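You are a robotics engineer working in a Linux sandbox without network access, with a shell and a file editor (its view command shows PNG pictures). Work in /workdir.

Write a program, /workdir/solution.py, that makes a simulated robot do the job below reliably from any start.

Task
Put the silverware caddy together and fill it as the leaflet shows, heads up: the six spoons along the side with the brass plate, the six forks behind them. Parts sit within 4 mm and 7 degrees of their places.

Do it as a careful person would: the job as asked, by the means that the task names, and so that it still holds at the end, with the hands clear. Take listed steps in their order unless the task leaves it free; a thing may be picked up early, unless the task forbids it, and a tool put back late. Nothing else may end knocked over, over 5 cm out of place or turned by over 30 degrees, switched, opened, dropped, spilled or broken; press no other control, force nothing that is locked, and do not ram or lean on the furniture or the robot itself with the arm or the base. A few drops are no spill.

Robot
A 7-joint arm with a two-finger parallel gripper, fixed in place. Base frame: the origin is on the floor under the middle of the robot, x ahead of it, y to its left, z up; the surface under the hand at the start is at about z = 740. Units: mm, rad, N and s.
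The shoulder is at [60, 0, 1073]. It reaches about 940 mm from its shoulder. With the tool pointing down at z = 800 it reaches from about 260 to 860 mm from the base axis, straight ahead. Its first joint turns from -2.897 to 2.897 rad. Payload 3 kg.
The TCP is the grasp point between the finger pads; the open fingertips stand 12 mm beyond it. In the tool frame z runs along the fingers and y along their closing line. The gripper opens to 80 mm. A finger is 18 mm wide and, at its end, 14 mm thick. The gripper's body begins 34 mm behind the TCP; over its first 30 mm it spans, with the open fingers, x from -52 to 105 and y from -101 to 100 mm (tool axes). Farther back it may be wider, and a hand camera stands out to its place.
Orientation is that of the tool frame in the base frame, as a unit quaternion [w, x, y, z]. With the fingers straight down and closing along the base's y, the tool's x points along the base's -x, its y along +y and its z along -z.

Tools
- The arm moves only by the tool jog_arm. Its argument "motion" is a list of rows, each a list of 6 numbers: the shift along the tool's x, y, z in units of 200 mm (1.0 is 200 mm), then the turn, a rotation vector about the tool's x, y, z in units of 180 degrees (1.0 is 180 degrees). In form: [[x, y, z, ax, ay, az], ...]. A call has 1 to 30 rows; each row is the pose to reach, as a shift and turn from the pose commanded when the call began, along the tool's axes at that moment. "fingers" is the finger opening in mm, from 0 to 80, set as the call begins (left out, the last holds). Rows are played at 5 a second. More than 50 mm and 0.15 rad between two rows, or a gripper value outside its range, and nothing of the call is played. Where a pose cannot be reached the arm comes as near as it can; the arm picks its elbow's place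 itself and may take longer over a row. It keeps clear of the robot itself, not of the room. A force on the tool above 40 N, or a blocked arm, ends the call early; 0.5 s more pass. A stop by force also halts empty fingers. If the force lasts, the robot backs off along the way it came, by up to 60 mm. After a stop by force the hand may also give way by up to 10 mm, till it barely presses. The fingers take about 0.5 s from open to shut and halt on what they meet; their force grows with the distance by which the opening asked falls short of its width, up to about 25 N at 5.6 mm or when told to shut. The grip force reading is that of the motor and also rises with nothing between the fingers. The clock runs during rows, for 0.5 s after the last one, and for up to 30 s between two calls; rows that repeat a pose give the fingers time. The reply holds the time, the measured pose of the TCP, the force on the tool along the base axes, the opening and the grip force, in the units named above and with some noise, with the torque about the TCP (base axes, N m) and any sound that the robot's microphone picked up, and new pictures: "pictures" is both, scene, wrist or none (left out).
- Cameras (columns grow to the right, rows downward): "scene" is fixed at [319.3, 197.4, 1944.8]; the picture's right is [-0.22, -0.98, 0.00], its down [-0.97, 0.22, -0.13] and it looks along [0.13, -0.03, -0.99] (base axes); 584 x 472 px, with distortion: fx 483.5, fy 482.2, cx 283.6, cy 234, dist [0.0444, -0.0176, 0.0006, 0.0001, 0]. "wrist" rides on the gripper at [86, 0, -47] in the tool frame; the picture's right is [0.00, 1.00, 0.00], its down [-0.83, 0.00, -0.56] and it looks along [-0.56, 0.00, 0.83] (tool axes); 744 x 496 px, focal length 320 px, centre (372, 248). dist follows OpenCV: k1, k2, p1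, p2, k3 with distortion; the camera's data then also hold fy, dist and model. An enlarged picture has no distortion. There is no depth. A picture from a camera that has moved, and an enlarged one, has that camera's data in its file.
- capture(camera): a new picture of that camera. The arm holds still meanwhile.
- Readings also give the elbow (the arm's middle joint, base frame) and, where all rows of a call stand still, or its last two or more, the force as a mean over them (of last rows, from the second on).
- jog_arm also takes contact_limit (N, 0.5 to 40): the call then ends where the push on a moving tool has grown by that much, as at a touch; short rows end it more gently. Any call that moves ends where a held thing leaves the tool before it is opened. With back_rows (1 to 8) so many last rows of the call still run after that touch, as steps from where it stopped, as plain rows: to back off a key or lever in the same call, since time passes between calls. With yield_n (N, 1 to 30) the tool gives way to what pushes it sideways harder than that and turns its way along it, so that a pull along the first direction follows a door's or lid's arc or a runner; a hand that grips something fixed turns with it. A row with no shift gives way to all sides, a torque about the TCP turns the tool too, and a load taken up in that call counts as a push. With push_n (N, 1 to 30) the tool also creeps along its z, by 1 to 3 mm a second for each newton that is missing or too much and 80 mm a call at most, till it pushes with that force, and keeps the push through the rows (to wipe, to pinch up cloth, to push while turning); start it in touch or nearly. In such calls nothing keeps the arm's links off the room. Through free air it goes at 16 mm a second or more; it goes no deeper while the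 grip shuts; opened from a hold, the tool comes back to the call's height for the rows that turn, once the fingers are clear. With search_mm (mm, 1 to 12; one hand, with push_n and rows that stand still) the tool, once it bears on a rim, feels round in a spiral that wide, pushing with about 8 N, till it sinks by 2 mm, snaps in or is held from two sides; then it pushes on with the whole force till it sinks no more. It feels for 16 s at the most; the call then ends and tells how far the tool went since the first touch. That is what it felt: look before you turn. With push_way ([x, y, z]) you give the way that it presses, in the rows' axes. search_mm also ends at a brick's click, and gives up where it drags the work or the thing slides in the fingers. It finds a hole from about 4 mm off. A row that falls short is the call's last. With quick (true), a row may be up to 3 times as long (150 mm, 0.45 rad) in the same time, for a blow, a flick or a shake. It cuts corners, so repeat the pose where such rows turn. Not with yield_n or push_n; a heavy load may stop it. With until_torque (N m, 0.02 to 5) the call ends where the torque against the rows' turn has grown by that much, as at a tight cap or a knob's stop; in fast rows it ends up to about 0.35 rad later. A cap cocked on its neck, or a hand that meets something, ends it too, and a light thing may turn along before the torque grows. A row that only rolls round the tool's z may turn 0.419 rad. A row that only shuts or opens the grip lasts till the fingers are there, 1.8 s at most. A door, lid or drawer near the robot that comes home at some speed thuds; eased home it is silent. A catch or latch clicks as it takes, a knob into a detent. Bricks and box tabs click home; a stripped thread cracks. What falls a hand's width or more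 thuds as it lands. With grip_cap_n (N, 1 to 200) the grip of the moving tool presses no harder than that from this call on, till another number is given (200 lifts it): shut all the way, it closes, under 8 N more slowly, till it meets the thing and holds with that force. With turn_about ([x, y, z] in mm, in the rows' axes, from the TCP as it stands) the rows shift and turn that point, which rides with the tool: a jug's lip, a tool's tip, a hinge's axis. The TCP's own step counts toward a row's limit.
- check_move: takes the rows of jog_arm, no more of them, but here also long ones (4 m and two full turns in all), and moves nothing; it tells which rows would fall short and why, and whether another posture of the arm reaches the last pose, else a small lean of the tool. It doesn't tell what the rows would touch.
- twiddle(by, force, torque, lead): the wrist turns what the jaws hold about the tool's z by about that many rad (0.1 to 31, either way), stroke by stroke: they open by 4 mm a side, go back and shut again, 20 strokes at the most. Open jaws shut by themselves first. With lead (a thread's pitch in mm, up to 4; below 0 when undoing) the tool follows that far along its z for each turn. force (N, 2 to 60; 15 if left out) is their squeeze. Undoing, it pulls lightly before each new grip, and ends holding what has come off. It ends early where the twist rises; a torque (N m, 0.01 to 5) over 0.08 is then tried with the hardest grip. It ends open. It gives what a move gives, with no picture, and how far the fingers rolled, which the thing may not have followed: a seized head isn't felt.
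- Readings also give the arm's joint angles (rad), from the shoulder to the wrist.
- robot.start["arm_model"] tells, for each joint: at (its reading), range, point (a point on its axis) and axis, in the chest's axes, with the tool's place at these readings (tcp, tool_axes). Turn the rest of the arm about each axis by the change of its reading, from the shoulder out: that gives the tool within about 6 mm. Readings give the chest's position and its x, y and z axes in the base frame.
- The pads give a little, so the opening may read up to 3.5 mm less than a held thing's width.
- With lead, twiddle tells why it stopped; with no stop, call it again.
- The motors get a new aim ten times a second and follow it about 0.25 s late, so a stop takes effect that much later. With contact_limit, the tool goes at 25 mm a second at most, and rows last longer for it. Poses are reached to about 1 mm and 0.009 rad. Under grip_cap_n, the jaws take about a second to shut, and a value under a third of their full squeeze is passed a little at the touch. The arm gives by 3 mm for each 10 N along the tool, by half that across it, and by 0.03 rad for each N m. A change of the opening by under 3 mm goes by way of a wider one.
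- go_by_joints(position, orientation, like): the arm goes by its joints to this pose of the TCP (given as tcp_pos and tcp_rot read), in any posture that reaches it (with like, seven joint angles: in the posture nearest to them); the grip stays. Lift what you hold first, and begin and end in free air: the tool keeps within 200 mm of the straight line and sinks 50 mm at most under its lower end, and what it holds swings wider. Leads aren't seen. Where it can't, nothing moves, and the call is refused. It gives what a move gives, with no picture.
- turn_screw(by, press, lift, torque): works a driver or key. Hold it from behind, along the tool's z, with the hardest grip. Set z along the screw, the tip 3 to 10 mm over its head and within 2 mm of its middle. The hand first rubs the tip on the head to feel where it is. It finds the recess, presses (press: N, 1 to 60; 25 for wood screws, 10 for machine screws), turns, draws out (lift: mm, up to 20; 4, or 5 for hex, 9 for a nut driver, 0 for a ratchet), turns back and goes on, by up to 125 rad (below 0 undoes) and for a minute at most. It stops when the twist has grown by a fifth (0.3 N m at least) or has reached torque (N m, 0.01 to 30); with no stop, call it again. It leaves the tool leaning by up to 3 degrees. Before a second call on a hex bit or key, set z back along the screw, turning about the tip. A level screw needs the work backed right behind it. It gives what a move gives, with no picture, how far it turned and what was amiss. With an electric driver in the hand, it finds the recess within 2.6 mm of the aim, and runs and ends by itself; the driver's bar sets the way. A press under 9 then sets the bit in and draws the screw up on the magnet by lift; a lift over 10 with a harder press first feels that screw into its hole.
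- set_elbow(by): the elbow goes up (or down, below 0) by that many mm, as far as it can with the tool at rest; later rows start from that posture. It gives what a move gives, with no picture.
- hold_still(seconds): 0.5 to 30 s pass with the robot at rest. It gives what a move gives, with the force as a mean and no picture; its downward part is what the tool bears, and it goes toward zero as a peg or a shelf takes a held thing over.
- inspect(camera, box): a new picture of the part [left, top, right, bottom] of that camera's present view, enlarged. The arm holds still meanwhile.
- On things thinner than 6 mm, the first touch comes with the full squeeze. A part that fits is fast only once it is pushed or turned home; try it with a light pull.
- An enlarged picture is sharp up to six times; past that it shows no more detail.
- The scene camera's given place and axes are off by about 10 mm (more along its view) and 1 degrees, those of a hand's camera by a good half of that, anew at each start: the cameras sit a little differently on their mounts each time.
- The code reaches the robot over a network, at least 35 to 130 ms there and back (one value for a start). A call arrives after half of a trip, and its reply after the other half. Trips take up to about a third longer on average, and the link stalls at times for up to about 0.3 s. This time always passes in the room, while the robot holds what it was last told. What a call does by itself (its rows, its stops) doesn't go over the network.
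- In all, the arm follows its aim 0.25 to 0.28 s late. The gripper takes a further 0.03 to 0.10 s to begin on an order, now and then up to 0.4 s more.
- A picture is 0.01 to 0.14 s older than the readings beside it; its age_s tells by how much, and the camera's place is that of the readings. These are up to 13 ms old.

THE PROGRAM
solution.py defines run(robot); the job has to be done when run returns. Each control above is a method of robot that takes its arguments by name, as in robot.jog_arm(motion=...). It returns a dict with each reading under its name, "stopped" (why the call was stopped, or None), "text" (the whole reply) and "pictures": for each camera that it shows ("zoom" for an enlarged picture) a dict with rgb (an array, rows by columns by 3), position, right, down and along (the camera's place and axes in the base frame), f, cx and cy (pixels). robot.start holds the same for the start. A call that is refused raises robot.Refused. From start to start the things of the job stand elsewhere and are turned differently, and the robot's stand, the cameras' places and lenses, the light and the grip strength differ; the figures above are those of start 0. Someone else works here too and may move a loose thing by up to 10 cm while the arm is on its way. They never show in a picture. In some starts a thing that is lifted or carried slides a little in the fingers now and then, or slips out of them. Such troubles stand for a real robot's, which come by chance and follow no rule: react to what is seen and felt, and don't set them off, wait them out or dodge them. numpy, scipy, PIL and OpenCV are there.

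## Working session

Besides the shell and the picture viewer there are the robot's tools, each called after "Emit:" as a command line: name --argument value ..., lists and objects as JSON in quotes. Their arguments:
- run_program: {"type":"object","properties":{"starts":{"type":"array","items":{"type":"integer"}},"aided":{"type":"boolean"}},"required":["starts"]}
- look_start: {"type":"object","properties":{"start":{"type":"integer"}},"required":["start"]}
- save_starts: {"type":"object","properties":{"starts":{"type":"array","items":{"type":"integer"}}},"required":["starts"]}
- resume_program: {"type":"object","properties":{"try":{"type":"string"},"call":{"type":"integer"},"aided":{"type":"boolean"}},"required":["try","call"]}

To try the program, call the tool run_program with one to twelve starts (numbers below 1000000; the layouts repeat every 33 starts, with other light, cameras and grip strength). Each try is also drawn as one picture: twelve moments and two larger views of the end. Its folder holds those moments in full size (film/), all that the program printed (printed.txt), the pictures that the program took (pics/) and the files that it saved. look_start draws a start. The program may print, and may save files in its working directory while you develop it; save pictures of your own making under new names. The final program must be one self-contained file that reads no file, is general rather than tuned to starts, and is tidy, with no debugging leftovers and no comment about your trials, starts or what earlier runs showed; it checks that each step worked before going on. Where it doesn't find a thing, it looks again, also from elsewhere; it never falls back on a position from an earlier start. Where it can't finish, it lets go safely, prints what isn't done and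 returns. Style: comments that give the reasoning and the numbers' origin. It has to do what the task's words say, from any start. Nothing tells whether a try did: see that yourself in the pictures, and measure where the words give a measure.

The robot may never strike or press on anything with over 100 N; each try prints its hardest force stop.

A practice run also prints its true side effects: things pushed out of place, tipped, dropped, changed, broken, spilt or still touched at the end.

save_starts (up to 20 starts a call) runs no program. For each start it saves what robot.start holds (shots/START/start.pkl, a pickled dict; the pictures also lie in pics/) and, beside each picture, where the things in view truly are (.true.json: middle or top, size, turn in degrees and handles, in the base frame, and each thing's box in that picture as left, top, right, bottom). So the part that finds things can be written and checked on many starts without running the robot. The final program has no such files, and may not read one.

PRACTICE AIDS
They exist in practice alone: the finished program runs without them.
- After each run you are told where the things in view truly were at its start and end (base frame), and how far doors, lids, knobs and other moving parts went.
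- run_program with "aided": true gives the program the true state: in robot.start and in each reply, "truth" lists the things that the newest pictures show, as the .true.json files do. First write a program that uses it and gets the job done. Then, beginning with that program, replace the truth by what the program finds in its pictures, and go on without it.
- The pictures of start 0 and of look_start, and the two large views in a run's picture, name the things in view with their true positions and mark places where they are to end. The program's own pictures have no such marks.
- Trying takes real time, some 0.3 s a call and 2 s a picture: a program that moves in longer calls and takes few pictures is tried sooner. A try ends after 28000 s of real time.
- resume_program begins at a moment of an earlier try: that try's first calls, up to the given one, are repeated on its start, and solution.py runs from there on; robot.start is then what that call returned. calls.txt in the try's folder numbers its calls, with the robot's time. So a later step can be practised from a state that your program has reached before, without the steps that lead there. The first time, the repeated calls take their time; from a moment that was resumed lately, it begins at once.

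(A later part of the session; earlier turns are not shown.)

```bash
cd /workdir; cat src/c_arm.py src/d_job.py
```

```text
# ---------------------------------------------------------------- the arm

def tool_pose(point, yaw, lean=0.0):
    """The fingers down at the point, the camera looking toward the yaw.

    With a lean the fingertips point that way too, by so many degrees.
    """
    return shift(*point) @ turn(z=yaw) @ turn(y=180 - lean)


def yaw_of(pose):
    return heading(pose[:3, 1]) - 90


def is_level(pose):
    """Whether the fingers point more sideways than down."""
    return pose[2, 2] > -0.6


def raised(pose, height):
    return shift(z=height) @ pose


def askew(pose, angle):
    """The pose turned on the spot about the vertical."""
    return placed_at(turn(z=angle) @ pose, pose[:3, 3])


def between(start, goal, stride):
    """Poses along the straight way to the goal, within a row's 50 mm and 0.15 rad."""
    way, spin = goal[:3, 3] - start[:3, 3], rotation_vector(inverse(start) @ goal)
    count = int(max(norm(way) / stride, norm(spin) / min(8.0, stride))) + 1
    return [shift(*way * part) @ start @ turn(*spin * part) for part in np.arange(1, count + 1) / count]


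class Arm:
    """Moves the tool to poses in the base frame.

    Rows count from the pose last commanded, which the robot does not report,
    so it is kept here as the aim.
    """

    # From the robot's arm model: the wrist's centre lies 207 mm behind the TCP
    # and 88 mm off the tool's axis, on the side that the last joint turns it to.
    WRIST_BEHIND, WRIST_ASIDE, LAST_JOINT = 207.0, 88.0, (-117.0, 207.0)
    # Shoulder to elbow, elbow to wrist, and the angle by which that line leaves the forearm's own axis.
    UPPER_ARM, FOREARM, FOREARM_CRANK = 326.6, 392.8, 12.1
    # The hand's turn from the line out from the shoulder. Past the last joint's
    # end the elbow swings aside, which gives some 20 degrees more.
    SWIVEL = (-112.0, 230.0)

    def __init__(self, robot):
        self.robot = robot
        self.reading = robot.start
        self.aim = self.pose
        self.shoulder = np.add(robot.start["chest position"], robot.start["arm_model"]["point"][1])

    @property
    def pose(self):
        w, x, y, z = self.reading["tcp_rot"]
        pose = shift(*self.reading["tcp_pos"])
        pose[:3, :3] = Rotation.from_quat([x, y, z, w]).as_matrix()
        return pose

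    @property
    def opening(self):
        return self.reading["width"]

    def bearing(self, point):
        return heading(point - self.shoulder)

    def radius(self, point):
        return norm((point - self.shoulder)[:2])

    def around(self, bearing, radius, height):
        return np.append((self.shoulder + radius * direction(bearing))[:2], height)

    def swivel(self, pose):
        """The hand's turn from the line out from the shoulder, cut where the last joint cannot go."""
        middle = 0 if is_level(pose) else np.mean(self.SWIVEL)
        return wrap(yaw_of(pose) - self.bearing(pose[:3, 3]) - middle) + middle

    def offline(self, pose):
        """How far to the side the axis of a level hand passes the shoulder."""
        return abs(carry(inverse(pose), self.shoulder)[1])

    def wrist(self, pose):
        """In the tool's frame: the side on which the wrist's centre lies, and the line from there to the shoulder."""
        shoulder = carry(inverse(pose), self.shoulder)
        side, middle = heading(shoulder), np.mean(self.SWIVEL)
        if not is_level(pose):
            side = np.clip(wrap(side - middle) + middle, *self.LAST_JOINT)
        return side, shoulder - self.WRIST_ASIDE * direction(side) + self.WRIST_BEHIND * UP

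    def slack(self, pose):
        """How much farther than this pose the arm could stretch."""
        return self.UPPER_ARM + self.FOREARM - norm(self.wrist(pose)[1])

    def swing(self, pose):
        """How many degrees the elbow has to swing aside for this pose; the straighter the arm, the more."""
        side, line = self.wrist(pose)
        cosine = (self.FOREARM ** 2 + line @ line - self.UPPER_ARM ** 2) / (2 * self.FOREARM * norm(line))
        cone = np.arccos(min(cosine, 1)) + np.radians(self.FOREARM_CRANK)
        return np.degrees(np.arcsin(min(abs(line @ direction(side + 90)) / norm(line) / np.sin(cone), 1)))

    def spans(self, pose, slack):
        """Whether the arm is long enough for the pose; past 40 degrees of swing, other joints run to their ends."""
        return self.slack(pose) > slack and self.swing(pose) < 40

    def reaches(self, pose, slack=10.0):
        if is_level(pose):
            # Joint 5 ends 16 degrees short of a half turn, so no posture
            # serves if the hand's axis passes within 110 mm of the shoulder.
            return self.spans(pose, slack) and self.offline(pose) > 200
        # Leaning outward by over 22 degrees, the wrist comes straight unless the arm is stretched out.
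        straight = pose[:3, 2] @ direction(self.bearing(pose[:3, 3])) > np.sin(np.radians(22)) and self.slack(pose) > 50
        return (self.spans(pose, slack) and self.radius(pose[:3, 3]) > 240 and not straight
                and self.SWIVEL[0] < self.swivel(pose) < self.SWIVEL[1])

    def sweep(self, start, goal, stride=45.0):
        """Poses round the shoulder to the goal, the hand turning the way its last joint allows."""
        if is_level(start) != is_level(goal):
            # The wrist only comes level while the fingers point across the arm.
            across = np.clip(self.swivel(start if is_level(start) else goal), -90, 90)
            point = (start[:3, 3] + goal[:3, 3]) / 2
            halfway = tool_pose(point, self.bearing(point) + across, -45)
            return self.arc(start, halfway, stride) + self.arc(halfway, goal, stride)
        return self.arc(start, goal, stride)

    def arc(self, start, goal, stride):
        def polar(pose):
            point = pose[:3, 3]
            return np.array([self.bearing(point), self.radius(point), point[2], self.swivel(pose)])

        first, change = polar(start), polar(goal) - polar(start)
        change[0] = wrap(change[0])
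        tilts = [turn(z=-yaw_of(pose)) @ placed_at(pose, np.zeros(3)) for pose in (start, goal)]
        tilting = rotation_vector(inverse(tilts[0]) @ tilts[1])
        length = norm([np.radians(change[0]) * max(first[1], first[1] + change[1]), *change[1:3]])
        count = int(max(length / stride, (abs(change[0] + change[3]) + norm(tilting)) / 8)) + 1
        poses = []
        for part in np.arange(1, count + 1) / count:
            bearing, radius, height, swivel = first + change * part
            poses.append(shift(*self.around(bearing, radius, height)) @ turn(z=bearing + swivel)
                         @ tilts[0] @ turn(*tilting * part))
        return poses

    def play(self, poses, picture=False, **options):
        """Go through the poses; gives why the robot stopped early, or None."""
        for first in range(0, len(poses), 30):
            chunk = poses[first:first + 30]
            steps = [inverse(self.aim) @ pose for pose in chunk]
            rows = [[*map(float, step[:3, 3] / 200), *map(float, rotation_vector(step) / 180)] for step in steps]
            if picture and first + 30 >= len(poses):
                options["pictures"] = "wrist"
            self.reading = self.robot.jog_arm(motion=rows, **options)
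            if self.reading["stopped"]:
                self.aim = self.pose
                return self.reading["stopped"]
            self.aim = chunk[-1]
        return None

    def follow(self, poses, **options):
        """Go through the poses, where nothing should be in the way."""
        stopped = self.play(poses, **options)
        if stopped:
            raise Trouble(f"the move was {stopped.split(';')[0]}")
        miss = inverse(self.aim) @ self.pose
        # The arm lags a fast move by up to 3 mm; much more means that it could not follow.
        if norm(miss[:3, 3]) > 15 or norm(rotation_vector(miss)) > 4:
            self.aim = self.pose
            raise Trouble("the arm fell short of its aim")
        # A stop leaves the aim known only roughly, and the miss tells by how
        # much. But each move also lands some 0.5 mm off at random, so only
        # half of the miss is believed at a time.
        self.aim = self.aim @ twist(np.append(miss[:3, 3], rotation_vector(miss)) / 2)

    def raise_elbow(self):
        """Bring the elbow back up if it has swung aside; rows leave it wherever it has got to."""
        wrist = carry(self.aim, [0, 0, -self.WRIST_BEHIND])
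        if abs((self.reading["elbow"] - self.shoulder) @ direction(self.bearing(wrist) + 90)) > 70:
            self.reading = self.robot.set_elbow(by=200.0)

    def twisted(self):
        """Rows let the third joint drift by some 30 degrees with each part, and past 60 the arm turns over."""
        return abs(np.degrees(self.reading["joint angles"][2])) > 30

    def untwist(self, goal):
        """Go by the joints to a pose high in free air, with the elbow up and the whole arm in one plane."""
        like = np.radians([self.bearing(goal[:3, 3]), -25, 0, 135, 0, 70, 0])
        x, y, z, w = Rotation.from_matrix(goal[:3, :3]).as_quat().tolist()
        self.reading = self.robot.go_by_joints(position=goal[:3, 3].tolist(), orientation=[w, x, y, z],
                                               like=like.tolist())
        self.aim = self.pose

    def move(self, goal, stride=40.0, **options):
        self.follow(between(self.aim, goal, stride), **options)

    def touch(self, goal, force=3.0, stride=2.0):
        """Creep toward the goal; gives whether something was met on the way.

        A stop takes effect 0.25 s late and the arm yields 0.3 mm to the
        newton, so 2 mm a row adds some 8 N to the force asked for.
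        """
        stopped = self.play(between(self.aim, goal, stride), contact_limit=force)
        if stopped and "left the tool" in stopped:
            raise Trouble("the part slipped out of the fingers")
        return bool(stopped)

    def feel_for_hole(self):
        """Let the robot press the held part on a rim and feel round until it sinks."""
        self.play([self.aim] * 5, push_n=8.0, search_mm=4.0, push_way=[float(part) for part in -self.aim[2, :3]])
        self.aim = self.pose

    def settle(self, goal, tolerance=0.5, point=(0, 0, 0)):
        """Go to the goal over again until a point that rides on the tool is where the goal has it."""
        for _ in range(5):
            self.move(goal, stride=8.0)
            miss = carry(goal, point) - carry(self.pose, point)
            if norm(miss[:2]) < tolerance and abs(miss[2]) < 2 * tolerance:
                break

    def fingers(self, opening):
        """Open or shut the fingers and wait for them; gives the opening then read."""
        self.follow([self.aim] * 3, fingers=float(opening))
        return self.opening


# ---------------------------------------------------------------- knowing where things are

FIRST_TABLE_HEIGHT = 740.0      # as the robot's data give it; felt exactly later


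class Bench:
    """The arm, its camera, and what is known of the things on the table."""

    def __init__(self, robot):
        self.arm = Arm(robot)
        self.mount = NOMINAL_MOUNT
        self.table = FIRST_TABLE_HEIGHT
        self.base = None
        self.loose = []         # things lying about
        self.holders = []
        self.vacated = []       # parts as they lay before they were taken, which marks free table
        self.staged = None      # a piece that stands in the caddy on its way to its place
        self.fitted = []        # the places of the caddy that have their part
        self.held = None        # the part in the hand, with its pose in the tool frame
        self.fallen = []        # parts that slipped out of the fingers, as they were at that moment

    # ------------------------------------------------------------ things

    def caddy(self):
        """The base and what has been put on it."""
        if self.base is None:
            return []
        seats = [(place[0], seat_of(place)) for place in self.fitted] + [self.staged] * bool(self.staged)
        return [self.base] + [Thing(kind, self.base.pose @ seat) for kind, seat in seats]

    def in_hand(self):
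        return [Thing(self.held.kind, self.arm.pose @ self.held.pose)] if self.held else []

    def things(self):
        return self.caddy() + self.loose + self.holders

    def obstacles(self, but=None):
        return np.vstack([np.zeros((0, 3))] + [thing.points for thing in self.things() if thing is not but])

    # ------------------------------------------------------------ travelling

    def travel(self, goal, opening=None, **options):
        """Go up, across and down to the goal, no higher than it takes to pass 20 mm clear of everything."""
        arm = self.arm
        boxes = hand_boxes(arm.opening if opening is None else opening)
        if self.held:
            lumps = [carry(self.held.pose, solid.corners) for solid in self.held.shape.solids]
            boxes = np.concatenate([boxes, [(lump.min(0), lump.max(0)) for lump in lumps]])
        points = self.obstacles()
        start = arm.aim
        for height in np.arange(0, 300, 15) + max(start[2, 3], goal[2, 3]):
            first, last = (self.within_reach(raised(pose, height - pose[2, 3])) for pose in (start, goal))
            if min(gap(boxes, pose, points) for pose in [first] + arm.sweep(first, last, 20.0)) > 20:
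                break
        else:
            raise Trouble("there is no clear way for the hand")
        # The arm cuts corners unless a row is repeated there.
        poses = between(start, first, 40) + [first] if height > start[2, 3] + 1 else []
        poses += [self.within_reach(pose) for pose in arm.sweep(first, last, 38.0)]
        if norm(last[:3, 3] - goal[:3, 3]) > 1:
            poses += [last] + between(last, goal, 40)
        if opening is not None:
            options["fingers"] = float(opening)
        arm.follow(poses + [goal] * 2, **options)

    def rest(self):
        """Draw the hand back and put the arm in its plain posture.

        Going by the joints it may sink 50 mm and tilt, so it starts 200 mm over the tallest piece.
        """
        arm = self.arm
        bearing = arm.bearing(self.base.middle if self.base else arm.aim[:3, 3])
        home = tool_pose(arm.around(bearing, 400, self.table + 410), bearing)
        try:
            self.travel(home)
        except Trouble:
            # A twisted arm may fall short, which does no harm once it is up.
            if arm.pose[2, 3] < home[2, 3] - 40:
                raise
        arm.untwist(home)

    def within_reach(self, pose):
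        """The pose, drawn toward the shoulder as far as the arm's length demands."""
        inward = shift(*-2 * direction(self.arm.bearing(pose[:3, 3])))
        while not self.arm.spans(pose, 9) and self.arm.radius(pose[:3, 3]) > 300:
            pose = inward @ pose
        return pose

    # ------------------------------------------------------------ looking

    def last_view(self):
        """The picture that came with the last move."""
        return View(self.arm.reading["pictures"]["wrist"], self.arm.pose, self.arm.opening, self.mount, self.table)

    def look(self):
        self.arm.follow([self.arm.aim], picture=True)
        return self.last_view()

    def look_at(self, point, height=240.0, yaw=None, slant=14.0, lean=-8.0):
        """A picture of the point from that height over it, the line of sight so far off the vertical.

        The fingers hide what lies more than 49 degrees off the tool's axis
        and the picture ends at -4, so slant less lean should be near 22.
        """
        yaw = self.arm.bearing(point) if yaw is None else yaw
        eye = point + height * (UP - np.tan(np.radians(slant)) * direction(yaw))
        pose = self.within_reach(tool_pose(eye, yaw, lean) @ shift(*-self.mount[:3, 3]))
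        close = 260 - self.arm.radius(pose[:3, 3])
        pose = shift(*max(close, 0) * direction(self.arm.bearing(point))) @ pose
        pose = raised(pose, self.headroom(pose))
        self.travel(self.within_reach(pose), opening=None if self.held else 80, picture=True)
        return self.last_view()

    def headroom(self, pose):
        """How far the open hand has to be raised from this pose to be well clear."""
        boxes, points = hand_boxes(80), self.obstacles()
        return next((rise for rise in range(0, 200, 10) if gap(boxes, raised(pose, rise), points) > 25), 200)

    def take_in(self, view, *more):
        """Bring the loose things up to date from a picture, the ends from more; gives those that are seen whole."""
        caddy = self.caddy()
        ends = find_ends([view, *more], caddy, self.base.middle)
        tall = caddy + ends
        fallen = any(thing.kind == "rail" for thing in self.fallen)
        rails = find_rails(view, tall, fallen) if self.missing("rail") else []
        found = [thing for thing in ends + rails + find_cutlery(view, tall)
                 if not any(thing.overlaps(part) for part in caddy[1:])]
        kept = []
        for old in self.loose:
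            twins = [new for new in found if new.overlaps(old)]
            others = [thing for thing in tall if not thing.overlaps(old)]
            in_sight = view.distance(old, others) < np.inf
            gone = in_sight and agreement([view], old, others)[0] < 0.4
            # A measure from nearer stands for as long as it matches the picture.
            if not gone and all(new.distance > 1.3 * old.distance for new in twins):
                found = [new for new in found if new not in twins]
                kept.append(old)
        self.loose = kept + found
        return [thing for thing in found if thing.distance < np.inf]

    def missing(self, kind):
        """How many parts of a kind the caddy still lacks."""
        return sum(place[0] == kind and place not in self.fitted for place in PLACES)

    def find_again(self, thing):
        """Measure a loose thing afresh; it may have been moved by up to 10 cm."""
        def alike(other):
            return other.kind == thing.kind or {other.kind, thing.kind} == set(CUTLERY)

        for farther, turned in ((0, 0), (0, 0), (100, 0), (0, 20)):
            point, yaw = thing.middle, self.arm.bearing(thing.middle) + turned
            thing.distance = np.inf
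            if thing.kind == "end":
                # A standing end is seen best from its flat side; two pictures also tell if it has fallen.
                yaw += np.clip(wrap(heading(thing.pose[:3, 1]) - yaw, 180), -60, 60) * thing.stands
                views = [self.look_at(point, 210.0 + farther, yaw + aside, 34, 12) for aside in (30, -30)]
            else:
                views = [self.look_at(point, (340.0 if thing.kind == "rail" else 230.0) + farther, yaw, 20, -3)]
            whole = self.take_in(*views)
            near = [other for other in self.loose if alike(other) and norm(other.middle - point) < 130]
            if near:
                thing = min(near, key=lambda other: norm(other.middle - point))
                if thing in whole and norm(thing.middle - point) < 40:
                    return thing
        self.loose = [other for other in self.loose if other is not thing]
        raise Trouble(f"the {thing.kind} is not where it was")

    def search(self, kind):
        """The loose things of a kind; if none is known, the table round the base is looked over until one is."""
        def known():
            return [thing for thing in self.loose if thing.kind == kind]

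        bearing, radius = self.arm.bearing(self.base.middle), self.arm.radius(self.base.middle)
        spots = [self.arm.around(bearing + turned, radius + farther, self.table) for turned, farther in
                 ((0, -140), (30, -40), (-30, -40), (48, 60), (-48, 60), (15, 80), (-15, 80), (35, -200), (-35, -200))]
        while spots and not known():
            # What stands shows best from the side, what lies from above.
            slant, lean = (32, 12) if kind == "end" else (14, -8)
            self.take_in(self.look_at(spots.pop(0), 340.0, None, slant, lean))
        if not known() and kind in CUTLERY:
            for piece in [thing for thing in self.loose if thing.kind in CUTLERY]:
                self.take_in(self.look_at(piece.middle, 200.0))
        if not known():
            raise Trouble(f"no loose {kind} is to be seen")
        return known()

    def take_stock(self, holes):
        """See which of these holes have a piece in them, from one side after another until all are known."""
        unseen = list(holes)
        for turned in (0, 35, -35, 70, -70):
            if not unseen:
                break
            point = np.mean([carry(self.base.pose @ seat_of(hole), [0, 0, HANDLE_LENGTH]) for hole in unseen], 0)
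            view = self.look_at(point, 210.0, self.arm.bearing(point) + turned, 36, 10)
            for hole in list(unseen):
                filled = shows_handle(view, self.base.pose @ seat_of(hole), self.caddy())
                print("stock", hole, turned, filled)  #DBG
                if filled is not None:
                    unseen.remove(hole)
                if filled is False and hole in self.fitted:
                    self.fitted.remove(hole)
                if filled and hole not in self.fitted:
                    self.staged = hole[0], seat_of(hole)

    # ------------------------------------------------------------ the base and the camera

    def find_base(self):
        """Sweep the camera round from where the hand starts until the whole base is in a picture."""
        start = self.arm.bearing(self.arm.pose[:3, 3])
        for radius in (600, 480, 720):
            for turned in (0, 30, -30, 60, -60):
                view = self.look_at(self.arm.around(start + turned, radius, self.table), 390.0, slant=16)
                for base in find_long_part(view, "base", rises=range(-12, 13, 6)):
                    if view.shows(base.points).mean() > 0.9 and agreement([view], base)[0] > 0.8:
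                        point = np.append(base.pose[:2, 3], self.table + BASE_HEIGHT)
                        return Thing("base", shift(*point) @ turn(z=heading(base.pose[:3, 0])))
        raise Trouble("the base is not to be seen")

    def calibrate(self):
        """Find the base, its brass side, the table's height and the camera's true place on the hand."""
        self.base = self.find_base()
        point = self.base.pose[:3, 3]
        yaw = self.arm.bearing(point) + wrap(heading(self.base.pose[:3, 1]) - self.arm.bearing(point), 180)
        # Turning, leaning and shifting the hand aside between the pictures
        # sets an error of the camera's place apart from one of the base's.
        left, right = np.clip([yaw + 75, yaw - 75], *self.arm.bearing(point) + np.array([-100, 100]))
        sights = [(-130, 270, left, 22, 0), (0, 260, yaw, 10, -14), (130, 270, right, 22, 0),
                  (-110, 250, yaw, 20, -4), (90, 230, yaw, 40, 12)]
        views = [self.look_at(point + aside * direction(way + 90), height, way, slant, lean)
                 for aside, height, way, slant, lean in sights]
        bases = find_long_part(views[1], "base", rises=range(-18, 19, 6))
        if not bases:
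            raise Trouble("the base is not where it was")
        point = np.append(bases[0].pose[:2, 3], point[2])
        base = Thing("base", shift(*point) @ turn(z=heading(bases[0].pose[:3, 0])))
        views[1].mount = inverse(views[1].tool) @ base.pose @ inverse(bases[0].pose) @ views[1].camera
        for view in views:
            view.mount = views[1].mount
        share, _ = fit(views, base, (20, 20, 0, 0, 0, 3), reaches=(14, 10, 8, 6, 4, 3, 2, 2),
                       mount_freedom=(10, 10, 10, 1, 1, 1))
        least = min(agreement([view], base)[0] for view in views)
        print("calib", round(share, 2), round(least, 2), base.pose[:3, 3], heading(base.pose[:3, 0]))  #DBG
        if share < 0.75 or least < 0.55:
            raise Trouble("the pictures of the base do not agree")
        self.base, self.mount = base, views[0].mount
        self.turn_to_brass(views[-1])
        self.feel_table()

    def check_base(self):
        """Follow the base if it has been moved."""
        def built_on(base):
            moved = base.pose @ inverse(self.base.pose)
            return [Thing(part.kind, moved @ part.pose) for part in self.caddy()]

        def match(base):
            # One row of holes looks like the other, so the ends and rails have to match too.
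            parts = built_on(base)
            shares, counts = np.transpose([agreement([view], part, [p for p in parts + held if p is not part])
                                           for part in parts if part.kind not in CUTLERY])
            return shares @ counts / max(counts.sum(), 1)

        def measure(pose):
            # Of its two ways round, the nearer one keeps the brass on its side.
            base = Thing("base", pose @ turn(z=180 * (pose[:3, 0] @ self.base.pose[:3, 0] < 0)))
            fit([view], base, others=built_on(base)[1:] + held, reaches=(6, 4, 3, 2))
            return base

        for height, turned in ((320.0, 0), (380.0, 40), (380.0, -40)):
            view = self.look_at(self.base.middle, height, self.arm.bearing(self.base.middle) + turned, 18, -4)
            held = self.in_hand()
            bases = [self.base, measure(self.base.pose)]
            print("base", max(map(match, bases)), bases[1].middle - self.base.middle)  #DBG
            if max(map(match, bases)) < 0.7:
                bases += [measure(base.pose) for base in find_long_part(view, "base", held)]
                # Rails on the ends hide much of the base, but also show where it is.
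                for rail in find_long_part(view, "rail", held, [BASE_HEIGHT + SHOULDER_HEIGHT]):
                    bases += [measure(rail.pose @ shift(0, y, -SHOULDER_HEIGHT)) for y in ROW_Y.values()]
            base = max(bases, key=match)
            print("base then", len(bases), match(base), base.middle - self.base.middle)  #DBG
            if match(base) >= 0.7:
                # One picture is good to about 1 mm, the five of the calibration to less.
                if norm(base.points - self.base.points).max() > 2:
                    self.base = base
                return

    def turn_to_brass(self, view):
        """Turn the base's frame so that the brass plate is on its side of -y."""
        def brass(view):
            facing = self.base.pose @ turn(z=180 * (carry(inverse(self.base.pose), view.camera[:3, 3])[1] > 0))
            patches = [[(side * x, -62, z) for x in stretch for side in (-1, 1) for z in (-16, -13, -10)]
                       for stretch in (range(4, 44, 4), range(64, 104, 4))]
            yellow = np.median(np.log(view.colours(view.project(carry(facing, patches))) + BLACK_LEVEL) @ WOOD, 1)
            print("brass", yellow)  #DBG
            # The plate is 100 mm long; the slate beside it gives the colour to compare with.
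            return facing if yellow[0] - yellow[1] > 0.25 else None

        point, yaw = self.base.pose[:3, 3], yaw_of(view.tool)
        pose = brass(view)
        for turned in (180, 0, 180):
            if pose is None:
                swivel = np.clip(wrap(yaw + turned - self.arm.bearing(point) - 45) + 45, -95, 185)
                pose = brass(self.look_at(point, 190.0, self.arm.bearing(point) + swivel, 38, 0))
        if pose is None:
            raise Trouble("the brass plate is not to be seen")
        self.base.pose = pose

    def feel_table(self):
        """Touch the middle of the base; pictures alone give heights only to a few mm."""
        above = tool_pose(self.base.pose[:3, 3] + (FINGERTIP + 7) * UP, self.arm.bearing(self.base.middle))
        self.travel(raised(above, 20), opening=3)
        self.arm.move(above)
        if not self.arm.touch(raised(above, -14), stride=1.0):
            raise Trouble("the base was not felt where it was seen")
        error = self.arm.pose[2, 3] - FINGERTIP - self.base.pose[2, 3]
        print("table", error)  #DBG
        self.arm.move(raised(above, 30))
        self.table += error
        self.base.pose = raised(self.base.pose, error)
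        self.mount = shift(z=-error) @ self.mount
```

```bash
cd /workdir; cat src/e_hands.py; sed -n 1,260p src/f_job.py
```

```text
# ---------------------------------------------------------------- handling

EMPTY = 1.2     # fingers that read less hold nothing; the thinnest grip, on a fork's head, reads 3


def low_grip(x, yaw, lean=0.0):
    """The tool's pose for a part lying along x on a table at z = 0.

    With their lowest corner 2.5 mm over the table, the fingers still have half their pads on the part.
    """
    angle = np.radians(lean)
    return tool_pose([x, 0, 2.5 + FINGERTIP * np.cos(angle) + 9 * abs(np.sin(angle))], yaw, lean)


class Hands(Bench):
    """Taking, carrying and letting go, the same for every kind of part."""

    def __init__(self, robot):
        super().__init__(robot)
        self.taken = None       # the held part as it was before it was lifted
        self.gripped = None     # its pose in the tool frame as the fingers shut

    def room(self, poses, opening, but=None, slack=10.0):
        """The hand's least distance from other things at these poses; -inf if one is out of reach."""
        if not all(self.arm.reaches(pose, slack) for pose in poses):
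            return -np.inf
        boxes, points = hand_boxes(opening), self.obstacles(but)
        return min(gap(boxes, pose, points) for pose in poses)

    def grasp(self, thing, grip, opening, width, skew=0.0):
        """Take a thing of that width; the grip is the tool's pose in the thing's frame once the fingers are shut."""
        arm = self.arm
        goal = askew(thing.pose @ grip, skew)
        over = thing.points[:, 2].max() + FINGERTIP + 6 - goal[2, 3]
        self.travel(raised(goal, over + 20), opening, picture=thing in self.loose)
        if thing in self.loose and not self.still_there(thing):
            # A fresh measure tells whether it was moved or only hard to make out.
            again = self.find_again(thing)
            if norm(again.middle - thing.middle) > 2.5 or angle_between(again.pose[:3, 0], thing.pose[:3, 0]) % 177 > 3:
                raise Trouble(f"the {thing.kind} has been moved")
            thing = again
            self.travel(raised(goal, over + 20), opening)
        arm.settle(raised(goal, over), 0.7)
        if arm.touch(goal, stride=3.0):
            if arm.pose[2, 3] > goal[2, 3] + 2:
                raise Trouble(f"the fingers met something on their way round the {thing.kind}")
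            # Fingertips that bear on the table jam as they shut.
            arm.move(raised(arm.pose, 1.5))
        read = arm.fingers(0)
        print("grasp", thing.kind, read, carry(inverse(arm.pose), goal[:3, 3]))  #DBG
        # The pads give, so the opening reads up to 3.5 mm too little.
        if not width - 4.5 < read < width + 2.5:
            raise Trouble(f"the fingers shut to {read:.0f} mm, which is not the {thing.kind}'s width")
        # The pads centre the thing and turn it square to them.
        x, _, z = carry(inverse(arm.pose), goal[:3, 3])
        self.taken, self.gripped = thing, shift(x, 0, z) @ inverse(grip)
        self.held = Thing(thing.kind, self.gripped)
        self.loose = [other for other in self.loose if other is not thing]

    def still_there(self, thing):
        """Whether the picture just taken shows the thing where it was measured."""
        seen = Thing(thing.kind, thing.pose)
        share, _ = fit([self.last_view()], seen, (1.5, 1.5, 0, 0, 0, 0.5), others=self.caddy(),
                       reaches=(6, 4, 3, 2), close=thing.kind in CUTLERY)
        print("last look", thing.kind, share, seen.middle - thing.middle)  #DBG
        return share > (0.75 if thing.stands else 0.6) and norm(seen.middle - thing.middle) < 3

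    def release(self, back=30.0, wider=8.0):
        """Open the fingers a little and draw them back."""
        self.held = None
        self.arm.fingers(min(self.arm.opening + wider, 80))
        self.arm.move(self.within_reach(self.arm.aim @ shift(z=-back)), stride=15.0)

    def set_down(self, pose):
        """Carry the held part to this pose on the table and leave it there."""
        self.travel(raised(pose @ inverse(self.held.pose), 30))
        return self.let_down(pose)

    def let_down(self, pose):
        """Lower the held part to this pose and let go."""
        self.arm.touch(raised(pose @ inverse(self.held.pose), -0.5), stride=3.0)
        self.loose.append(Thing(self.held.kind, pose))
        self.release()
        return self.loose[-1]

    def measure_held(self):
        """Correct, from the picture just taken, where the held part sits in the hand.

        Between the pads it can slide, and swing about their closing line.
        Their give and a head's curve allow a little of the rest.
        """
        view, kind, caddy = self.last_view(), self.held.kind, self.caddy()
        unmoved = Thing(kind, view.tool @ self.gripped)

        def attempt(slide, swing, reaches):
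            thing = Thing(kind, shift(z=-slide) @ view.tool @ turn(y=swing) @ self.gripped)
            fit([view], thing, (2, 0.6, 4, 2, 4, 0.5), view.tool, caddy, reaches, close=True)
            # Edges that run along the pads match whatever the slide, so the others get half the say.
            _, rate, offsets, found = measure_edges(view, thing, caddy, 2.5, close=True)
            hits, telling = found & (abs(offsets) < 1.5), 1 - (rate @ view.tool[:3, 1] / norm(rate)) ** 2
            share = (hits.mean() + hits @ telling / telling.sum()) / 2 if len(hits) > 20 else 0.0
            # Among many tries one may match by chance, so a far one has to match better.
            return share - norm(thing.points - unmoved.points).mean() / 200, thing

        tries = [attempt(0, 0, reaches) for reaches in ((4, 3, 2), (12, 8, 5, 3, 2))]
        # A part in its expected place scores 0.7 to 0.95; below that the search is widened.
        for enough, slides, swings in ((0.72, (-8, -4, 4, 8, 12, 16, 20), [0]),
                                       (0.66, range(0, 31, 6), [-30, -21, -12, -5, 5, 12, 21, 30])):
            if max(share for share, _ in tries) < enough:
                tries += [attempt(slide, swing, (8, 5, 3, 2)) for slide in slides for swing in swings]
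        share, thing = max(tries, key=lambda pair: pair[0])
        change = inverse(view.tool) @ thing.pose @ inverse(self.gripped)
        print("held", kind, len(tries), share, change[:3, 3], rotation_vector(change), carry(change, self.gripped[:3, 3]) - self.gripped[:3, 3])  #DBG
        if share < 0.5:
            return
        if kind not in CUTLERY:
            # Flat pads on flat faces leave no other freedom, and the grip
            # itself is better known than this measure's 3 mm or 2 degrees.
            motion = np.append(change[:3, 3], rotation_vector(change)) * [1, 0, 1, 0, 1, 0]
            change = twist(motion * (abs(motion) > [2.5, 0, 2.5, 0, 1.5, 0]).any())
        self.held.pose = change @ self.gripped

    def base_looks_moved(self):
        """Whether the picture just taken matches the base's edges no better than by chance, which is one in seven."""
        share, count = agreement([self.last_view()], self.base, self.caddy()[1:] + self.in_hand())
        print("base edges", share, count)  #DBG
        return count > 30 and share < 0.15

    def insert(self, seat, depth, short=lambda: -5.0, aside=(0, 0, 0)):
        """Carry the held part over its seat on the base and lower it by the depth of its joint, less so many mm.

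        It is measured on the way, so far aside that no hole's rim is taken for its outline.
        """
        def seated():
            return self.base.pose @ seat @ inverse(self.held.pose)

        for _ in range(3):
            self.travel(shift(*aside) @ raised(seated(), depth + 22), picture=True)
            self.measure_held()
            if self.base_looks_moved():
                # A rail hides too much; it has to be put back before the base can be found again.
                if self.held.kind == "rail":
                    raise Trouble("the base has been moved")
                self.check_base()
                self.travel(raised(seated(), depth + 22))
            self.arm.move(raised(seated(), depth + 18), stride=20.0)
            if self.press_home(seated(), depth, short()):
                return
            self.arm.move(raised(self.arm.aim, seated()[2, 3] + depth + 22 - self.arm.aim[2, 3]), stride=10.0)
        raise Trouble(f"the {self.held.kind} does not go into its seat")

    def press_home(self, goal, depth, short):
        """Lower the tool to the goal, feeling for the way in if the part lands on a rim; gives whether it got there."""
        def home():
            # Farther aside than the search goes, the part has slid off the rim's outer edge instead.
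            miss = arm.pose[:3, 3] - goal[:3, 3]
            return miss[2] < (max(short + 2.5, 7) if short > 0 else 2.5) and norm(miss[:2]) < 9

        arm = self.arm
        # A tenon has only 0.5 mm of play, and feeling round for it tends to
        # twist the end in the fingers; so it is first tried 1 mm to each side.
        nudges = [(0, 0), (1, 0), (-1, 0), (0, 1), (0, -1)] if self.held.kind == "end" else [(0, 0)]
        for x, y in nudges:
            aim = shift(*self.base.pose[:3, :3] @ [x, y, 0]) @ goal
            arm.settle(raised(aim, depth + 4), 0.6, self.held.pose[:3, 3])
            # 7 N slides a part down a chamfer and does not yet drag the base.
            arm.touch(raised(aim, short), 7.0, 2.0 if depth < 20 else 3.0)
            print("stop", self.held.kind, short, arm.pose[:3, 3] - goal[:3, 3], arm.reading["torque"])  #DBG
            if home():
                break
        else:
            arm.feel_for_hole()
            print("search", arm.pose[:3, 3] - goal[:3, 3])  #DBG
        if arm.opening < EMPTY:
            raise Trouble(f"the {self.held.kind} slipped out of the fingers")
        return home()


# ---------------------------------------------------------------- the job

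SOCKET_TO_RAIL = SOCKET_DEPTH + SHOULDER_HEIGHT + RAIL_THICKNESS

# 90 mm up the tree, an end's tip stays 5 mm short of the gripper's body. The
# leaning grips are for an end that has fallen and stands askew.
END_GRIPS = [tool_pose([0, 0, 90], yaw, lean) for lean in (0, 12, -12, 24, -24) for yaw in (0, 180)]

# A head is taken by its flat faces this far from the handle's end, which keeps
# the gripper's body 5 mm over the tips of the others. There the faces lean
# toward the hollow side by so many degrees, and are so far apart.
HEAD_HEIGHT = {"fork": 167.0, "spoon": 165.0}
HEAD_SLOPE = {"fork": 11.3, "spoon": 3.1}
HEAD_THICKNESS = {"fork": 3.2, "spoon": 7.5}


def head_grips(kind):
    """The tool's two poses on the head of a standing piece, in the piece's frame."""
    return [shift(0, 0.5, HEAD_HEIGHT[kind]) @ turn(x=HEAD_SLOPE[kind]) @ tool_pose([0, 0, 0], yaw) for yaw in (0, 180)]


def handle_grip(along, yaw=180, lean=0.0):
    """The tool's pose on the handle of a lying piece, in the piece's frame; at 180 the camera is over the head."""
    return inverse(LYING) @ low_grip(along, yaw, lean)


# The fingers, 18 mm wide, just fit on a spoon's neck, between 108 and 129 mm from the handle's end.
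NECK_GRIP = handle_grip(120.4, lean=15)
NECK_WIDTH = 5.8


def over_the_end(hole):
    """The seat of a spoon that a level hand brings to a corner hole along its row.

    The hand comes from 16 degrees behind the row: that takes the fingers 5 mm
    past the tree, and any more would bring its body nearer to the leaflet.
    """
    return seat_of(hole) @ turn(z=np.sign(hole[1]) * (90 - 16))


def topmost(place):
    """The highest pose that the tool takes over a place, in the base's frame."""
    kind = place[0]
    if kind in CUTLERY:
        return raised(seat_of(place) @ head_grips(kind)[0], SOCKET_TO_RAIL + 22)
    return raised(seat_of(place) @ (END_GRIPS[0] if kind == "end" else low_grip(0, 0)), 50)


def pulled(x, pull, spread):
    """How a slab moves that is pulled along y at this x, if it bears on the table that far from its middle."""
    return shift(y=pull * spread ** 2 / (spread ** 2 + x ** 2)) @ turn(z=np.degrees(pull * x / (spread ** 2 + x ** 2)))


def ranked(options, merit, least=-np.inf):
    """The options with more than the least merit, the best first."""
    scored = sorted(((merit(option), option) for option in options), key=lambda pair: -pair[0])
    return [option for worth, option in scored if worth > least]


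class Job(Hands):
    """The steps of the leaflet."""

    def __init__(self, robot):
        super().__init__(robot)
        self.origin = None      # the base's pose as it was first found
        self.holes = {}         # for forks and for spoons, the place where each is first stood up
        self.tried = []         # the ways in which the hand has reached for a far piece since the last one went in
        # A picture that shows nothing of use may leave a calculation without data.
        self.mishaps = Trouble, robot.Refused, ValueError

    def plan_pull(self):
        """Where along the base to pull, and how far along its y, if some place on it is beyond the arm's reach."""
        arm, base = self.arm, self.base
        farthest = min(PLACES, key=lambda place: arm.slack(base.pose @ topmost(place)))
        lacking = 12 - arm.slack(base.pose @ topmost(farthest))
        print("lacking", lacking, farthest)  #DBG
        if lacking < 0:
            return None
        inward = np.sign(carry(inverse(base.pose), arm.shoulder)[1])
        for side in (-1, 1):
            self.take_in(self.look_at(carry(base.pose, [side * 130, inward * 100, 0]), 340.0))
        ends = [self.find_again(thing) for thing in list(self.loose) if thing.kind == "end"]
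        points = np.vstack([self.obstacles(base)] + [Thing("holder", end.pose).points for end in ends])

        def harmless(x, pull):
            # It bears somewhere between evenly and on its corners alone.
            poses = [base.pose @ pulled(x, pull, spread) for spread in (95, 175)]
            return all(gap(np.array([[BASE.low, BASE.high]]), pose, points) > 6
                       and norm((pose - self.origin)[:3, 3]) < 45
                       and abs(wrap(heading(pose[:3, 0]) - heading(self.origin[:3, 0]))) < 25 for pose in poses)

        pulls = np.arange(min(lacking + 4, 25), 3, -4)
        options = itertools.product(pulls, np.sign(farthest[1]) * np.array([90, 45, 0]))
        return next(((x, inward * pull) for pull, x in options
                     if harmless(x, inward * pull) and self.hook(x, inward) is not None), None)

    def hook(self, x, inward):
        """The tool's pose with the fingertips down behind the base, or None if the arm is too short for that.

        Past 25 degrees of lean the camera would rest on the base.
        """
        point = carry(self.base.pose, [x, -inward * (BASE.high[1] + 24), 2])
        poses = [tool_pose(point, self.arm.bearing(point), lean) for lean in range(0, 26, 5)]
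        return next((pose for pose in poses if self.room([pose, raised(pose, 30)], 3, slack=5.0) > 2), None)

    def draw_near(self):
        """Slide the base in until all of it is in reach, but by under 5 cm and 30 degrees; it takes some 15 N."""
        if self.origin is None:
            self.origin = self.base.pose
        while plan := self.plan_pull():
            x, pull = plan
            hook, way = self.hook(x, np.sign(pull)), np.sign(pull) * self.base.pose[:3, 1]
            self.travel(raised(hook, 30), opening=3)
            if self.arm.touch(hook, stride=3.0) or not self.arm.touch(shift(*22 * way) @ hook):
                raise Trouble("the base was not felt where it was seen")
            print("pull", x, pull, carry(inverse(self.base.pose), self.arm.pose[:3, 3]))  #DBG
            self.base = None
            # Under that force the arm gives and the leaning fingers ride up, which loses some 8 mm.
            self.arm.move(shift(*(abs(pull) + 8) * way) @ self.arm.aim, stride=2.0)
            print("pulled", self.arm.reading["contact_force"], self.arm.pose[:3, 3] - self.arm.aim[:3, 3])  #DBG
            self.arm.move(shift(*-12 * way) @ self.arm.aim)
            self.arm.move(self.within_reach(raised(self.arm.aim, 150)))
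            self.calibrate()

    def fetch(self, place, awkward=lambda thing: False):
        """Choose a loose part for the place, the handiest and nearest, and measure it afresh."""
        kind, point = place[0], carry(self.base.pose, seat_of(place)[:3, 3])
        if self.arm.twisted():
            self.rest()
        for _ in HOLES_X:
            things = self.search(kind)
            thing = self.find_again(min(things, key=lambda thing: (awkward(thing), norm(thing.middle - point))))
            # From afar a fork may have passed for a spoon.
            if thing.kind == kind:
                return thing
        raise Trouble(f"what looked like a {kind} is none")

    def choose(self, thing, place, grips, opening, penalty):
        """The grip, and the way round in its seat, that leave the hand the most room at both ends of the trip."""
        def poses_of(option):
            grip, seat = option
            return [thing.pose @ grip, self.base.pose @ seat @ grip]

        def merit(option):
            poses = poses_of(option)
            room = self.room(poses + [raised(pose, 50) for pose in poses], opening, thing)
            # More than 5 mm of room is no better; then the hand should turn little.
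            return min(room, 5) - penalty(option[0]) - sum(abs(self.arm.swivel(pose) - 20) for pose in poses) / 500

        options = itertools.product(grips, [seat_of(place) @ turn(z=way) for way in (0, 180)])
        best = max(options, key=merit)
        if merit(best) < -3:
            raise Trouble(f"there is no room for the hand at the {thing.kind}")
        print("choose", merit(best), best[0][:3, 3], *map(self.arm.swivel, poses_of(best)))  #DBG
        return best

    def tree_grip(self, end):
        """The grip and skew with which the hand takes a lying end most upright, or None if it has no room.

        92 mm up the tree the fingers are clear of the pegs. The skew is for
        the 18 degrees to which the last joint cannot turn.
        """
        def merit(option):
            pose = askew(end.pose @ option[0], option[1])
            return -pose[2, 2] - abs(option[1]) if self.room([pose, raised(pose, 40)], 42, end) > -1 else -np.inf

        face_up = turn(z=180 * (end.pose[2, 1] > 0)) @ shift(y=6 - HANDLE_RADIUS)
        grips = [face_up @ handle_grip(92, lean=lean) for lean in (0, 10, 20, 30)]
        return next(iter(ranked(itertools.product(grips, (0, -10, 10)), merit)), None)

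    def set_upright(self, end):
        """Stand a fallen end on the middle of the base with a level hand, to be taken from above like any other."""
        if self.tree_grip(end) is None:
            raise Trouble("there is no room for the hand at the fallen end")
        grip, skew = self.tree_grip(end)
        self.arm.raise_elbow()
        # The tree reads 24 mm wide there.
        self.grasp(end, grip, 42, 24, skew)
        self.arm.move(raised(self.arm.aim, 40), stride=10.0)
        spot = self.base.pose @ self.staging(shift(z=TENON), grip)[1]
        self.travel(raised(spot @ grip, 30), picture=True)
        self.measure_held()
        end = self.find_again(self.set_down(raised(spot, -2)))
        if not end.stands:
            raise Trouble("the end has fallen over again")
        return end

    def fit_end(self, place):
        end = self.fetch(place, lambda thing: not thing.stands and self.tree_grip(thing) is None)
        if not end.stands:
            end = self.set_upright(end)
        grip, seat = self.choose(end, place, END_GRIPS, 40, lambda grip: angle_between(grip[:3, 2], -UP) / 6)
        self.grasp(end, grip, 40, 12)
        if abs(end.pose[2, 3] - self.table - HOLDER_HEIGHT) < 1:
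            self.holders.append(Thing("holder", end.pose))
        self.arm.move(raised(self.arm.aim, TENON + 12), stride=6.0, picture=True)
        self.measure_held()
        # Held by its tip alone, it would swing at every touch.
        if carry(self.held.pose, [0, 0, 90])[2] > 10:
            self.let_down(end.pose)
            raise Trouble("the end slid down between the fingers")
        self.insert(seat, TENON)
        self.release(50)
        self.confirm(place)

    def lay_flat(self, rail):
        """Carry a rail that has fallen on a narrow side to where a rail lay before, and let it tip over there.

        It tips from 22 degrees on. At 28 the gripper's body is just clear of
        the table; over things that lie there it has to stay a little higher.
        """
        def merit(option):
            grip, spot = option
            room = self.room([raised(pose @ grip, up) for pose in (rail.pose, spot) for up in (0, 40)], 28, rail)
            free = gap(np.array([[RAIL.low, RAIL.high]]), spot, self.obstacles(rail))
            return min(room, 5) + min(free, 20) / 4 - (spot[2, 3] - self.table - 20) / 10 - abs(grip[0, 3]) / 50

        # The fingers go between two holes.
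        grips = [inverse(ON_EDGE) @ tool_pose([x, 0, 24], yaw) for x in range(-88, 89, 44) for yaw in (0, 180)]
        spots = [shift(*old.middle[:2], self.table + height) @ turn(z=heading(old.pose[:3, 0]) + way) @ turn(x=roll)
                 @ raised(ON_EDGE, -15) for old in self.vacated if old.kind == "rail"
                 for height, way, roll in itertools.product((19, 31, 43), (0, 180), (-28, 28))]
        grip, spot = max(itertools.product(grips, spots), key=merit)
        print("lay flat", merit((grip, spot)), grip[:3, 3], spot[:3, 3])  #DBG
        if merit((grip, spot)) < 0:
            raise Trouble("there is no room to lay the fallen rail flat")
        self.grasp(rail, grip, 28, RAIL_THICKNESS)
        self.arm.move(raised(self.arm.aim, 30), stride=10.0)
        rail = self.find_again(self.set_down(spot))
        if not rail.stands:
            raise Trouble("the rail still lies on its narrow side")
        return rail

    def fit_rail(self, place):
        rail = self.fetch(place, lambda thing: not thing.stands)
        if not rail.stands:
            rail = self.lay_flat(rail)
        # Off the middle the hand keeps clear of the ends, but the rail's weight then twists at the grip.
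        grips = [low_grip(x, yaw) for x in range(-99, 100, 11) for yaw in (0, 180)]
        grip, seat = self.choose(rail, place, grips, 42, lambda grip: abs(grip[0, 3]) / 50)
        self.grasp(rail, grip, 42, 30)
        self.vacated.append(rail)
        self.arm.move(raised(self.arm.aim, 30), stride=10.0)
        self.insert(seat, PEG_TOP - SHOULDER_HEIGHT)
        self.release(50)
        self.confirm(place)

    def confirm(self, place):
        """See that a part is in its place."""
        thing = Thing(place[0], self.base.pose @ seat_of(place))
        view = self.look_at(thing.middle, 260.0, None, 28, 0)
        before = thing.pose  #DBG
        share, _ = fit([view], thing, (1, 1, 0, 0, 0, 0.3), others=self.caddy(), reaches=(3, 2))
        print("confirm", place, share, (thing.pose - before)[:3, 3])  #DBG
        if share < 0.5:
            raise Trouble(f"the {thing.kind} is not to be seen in its place")
        self.fitted.append(place)
```

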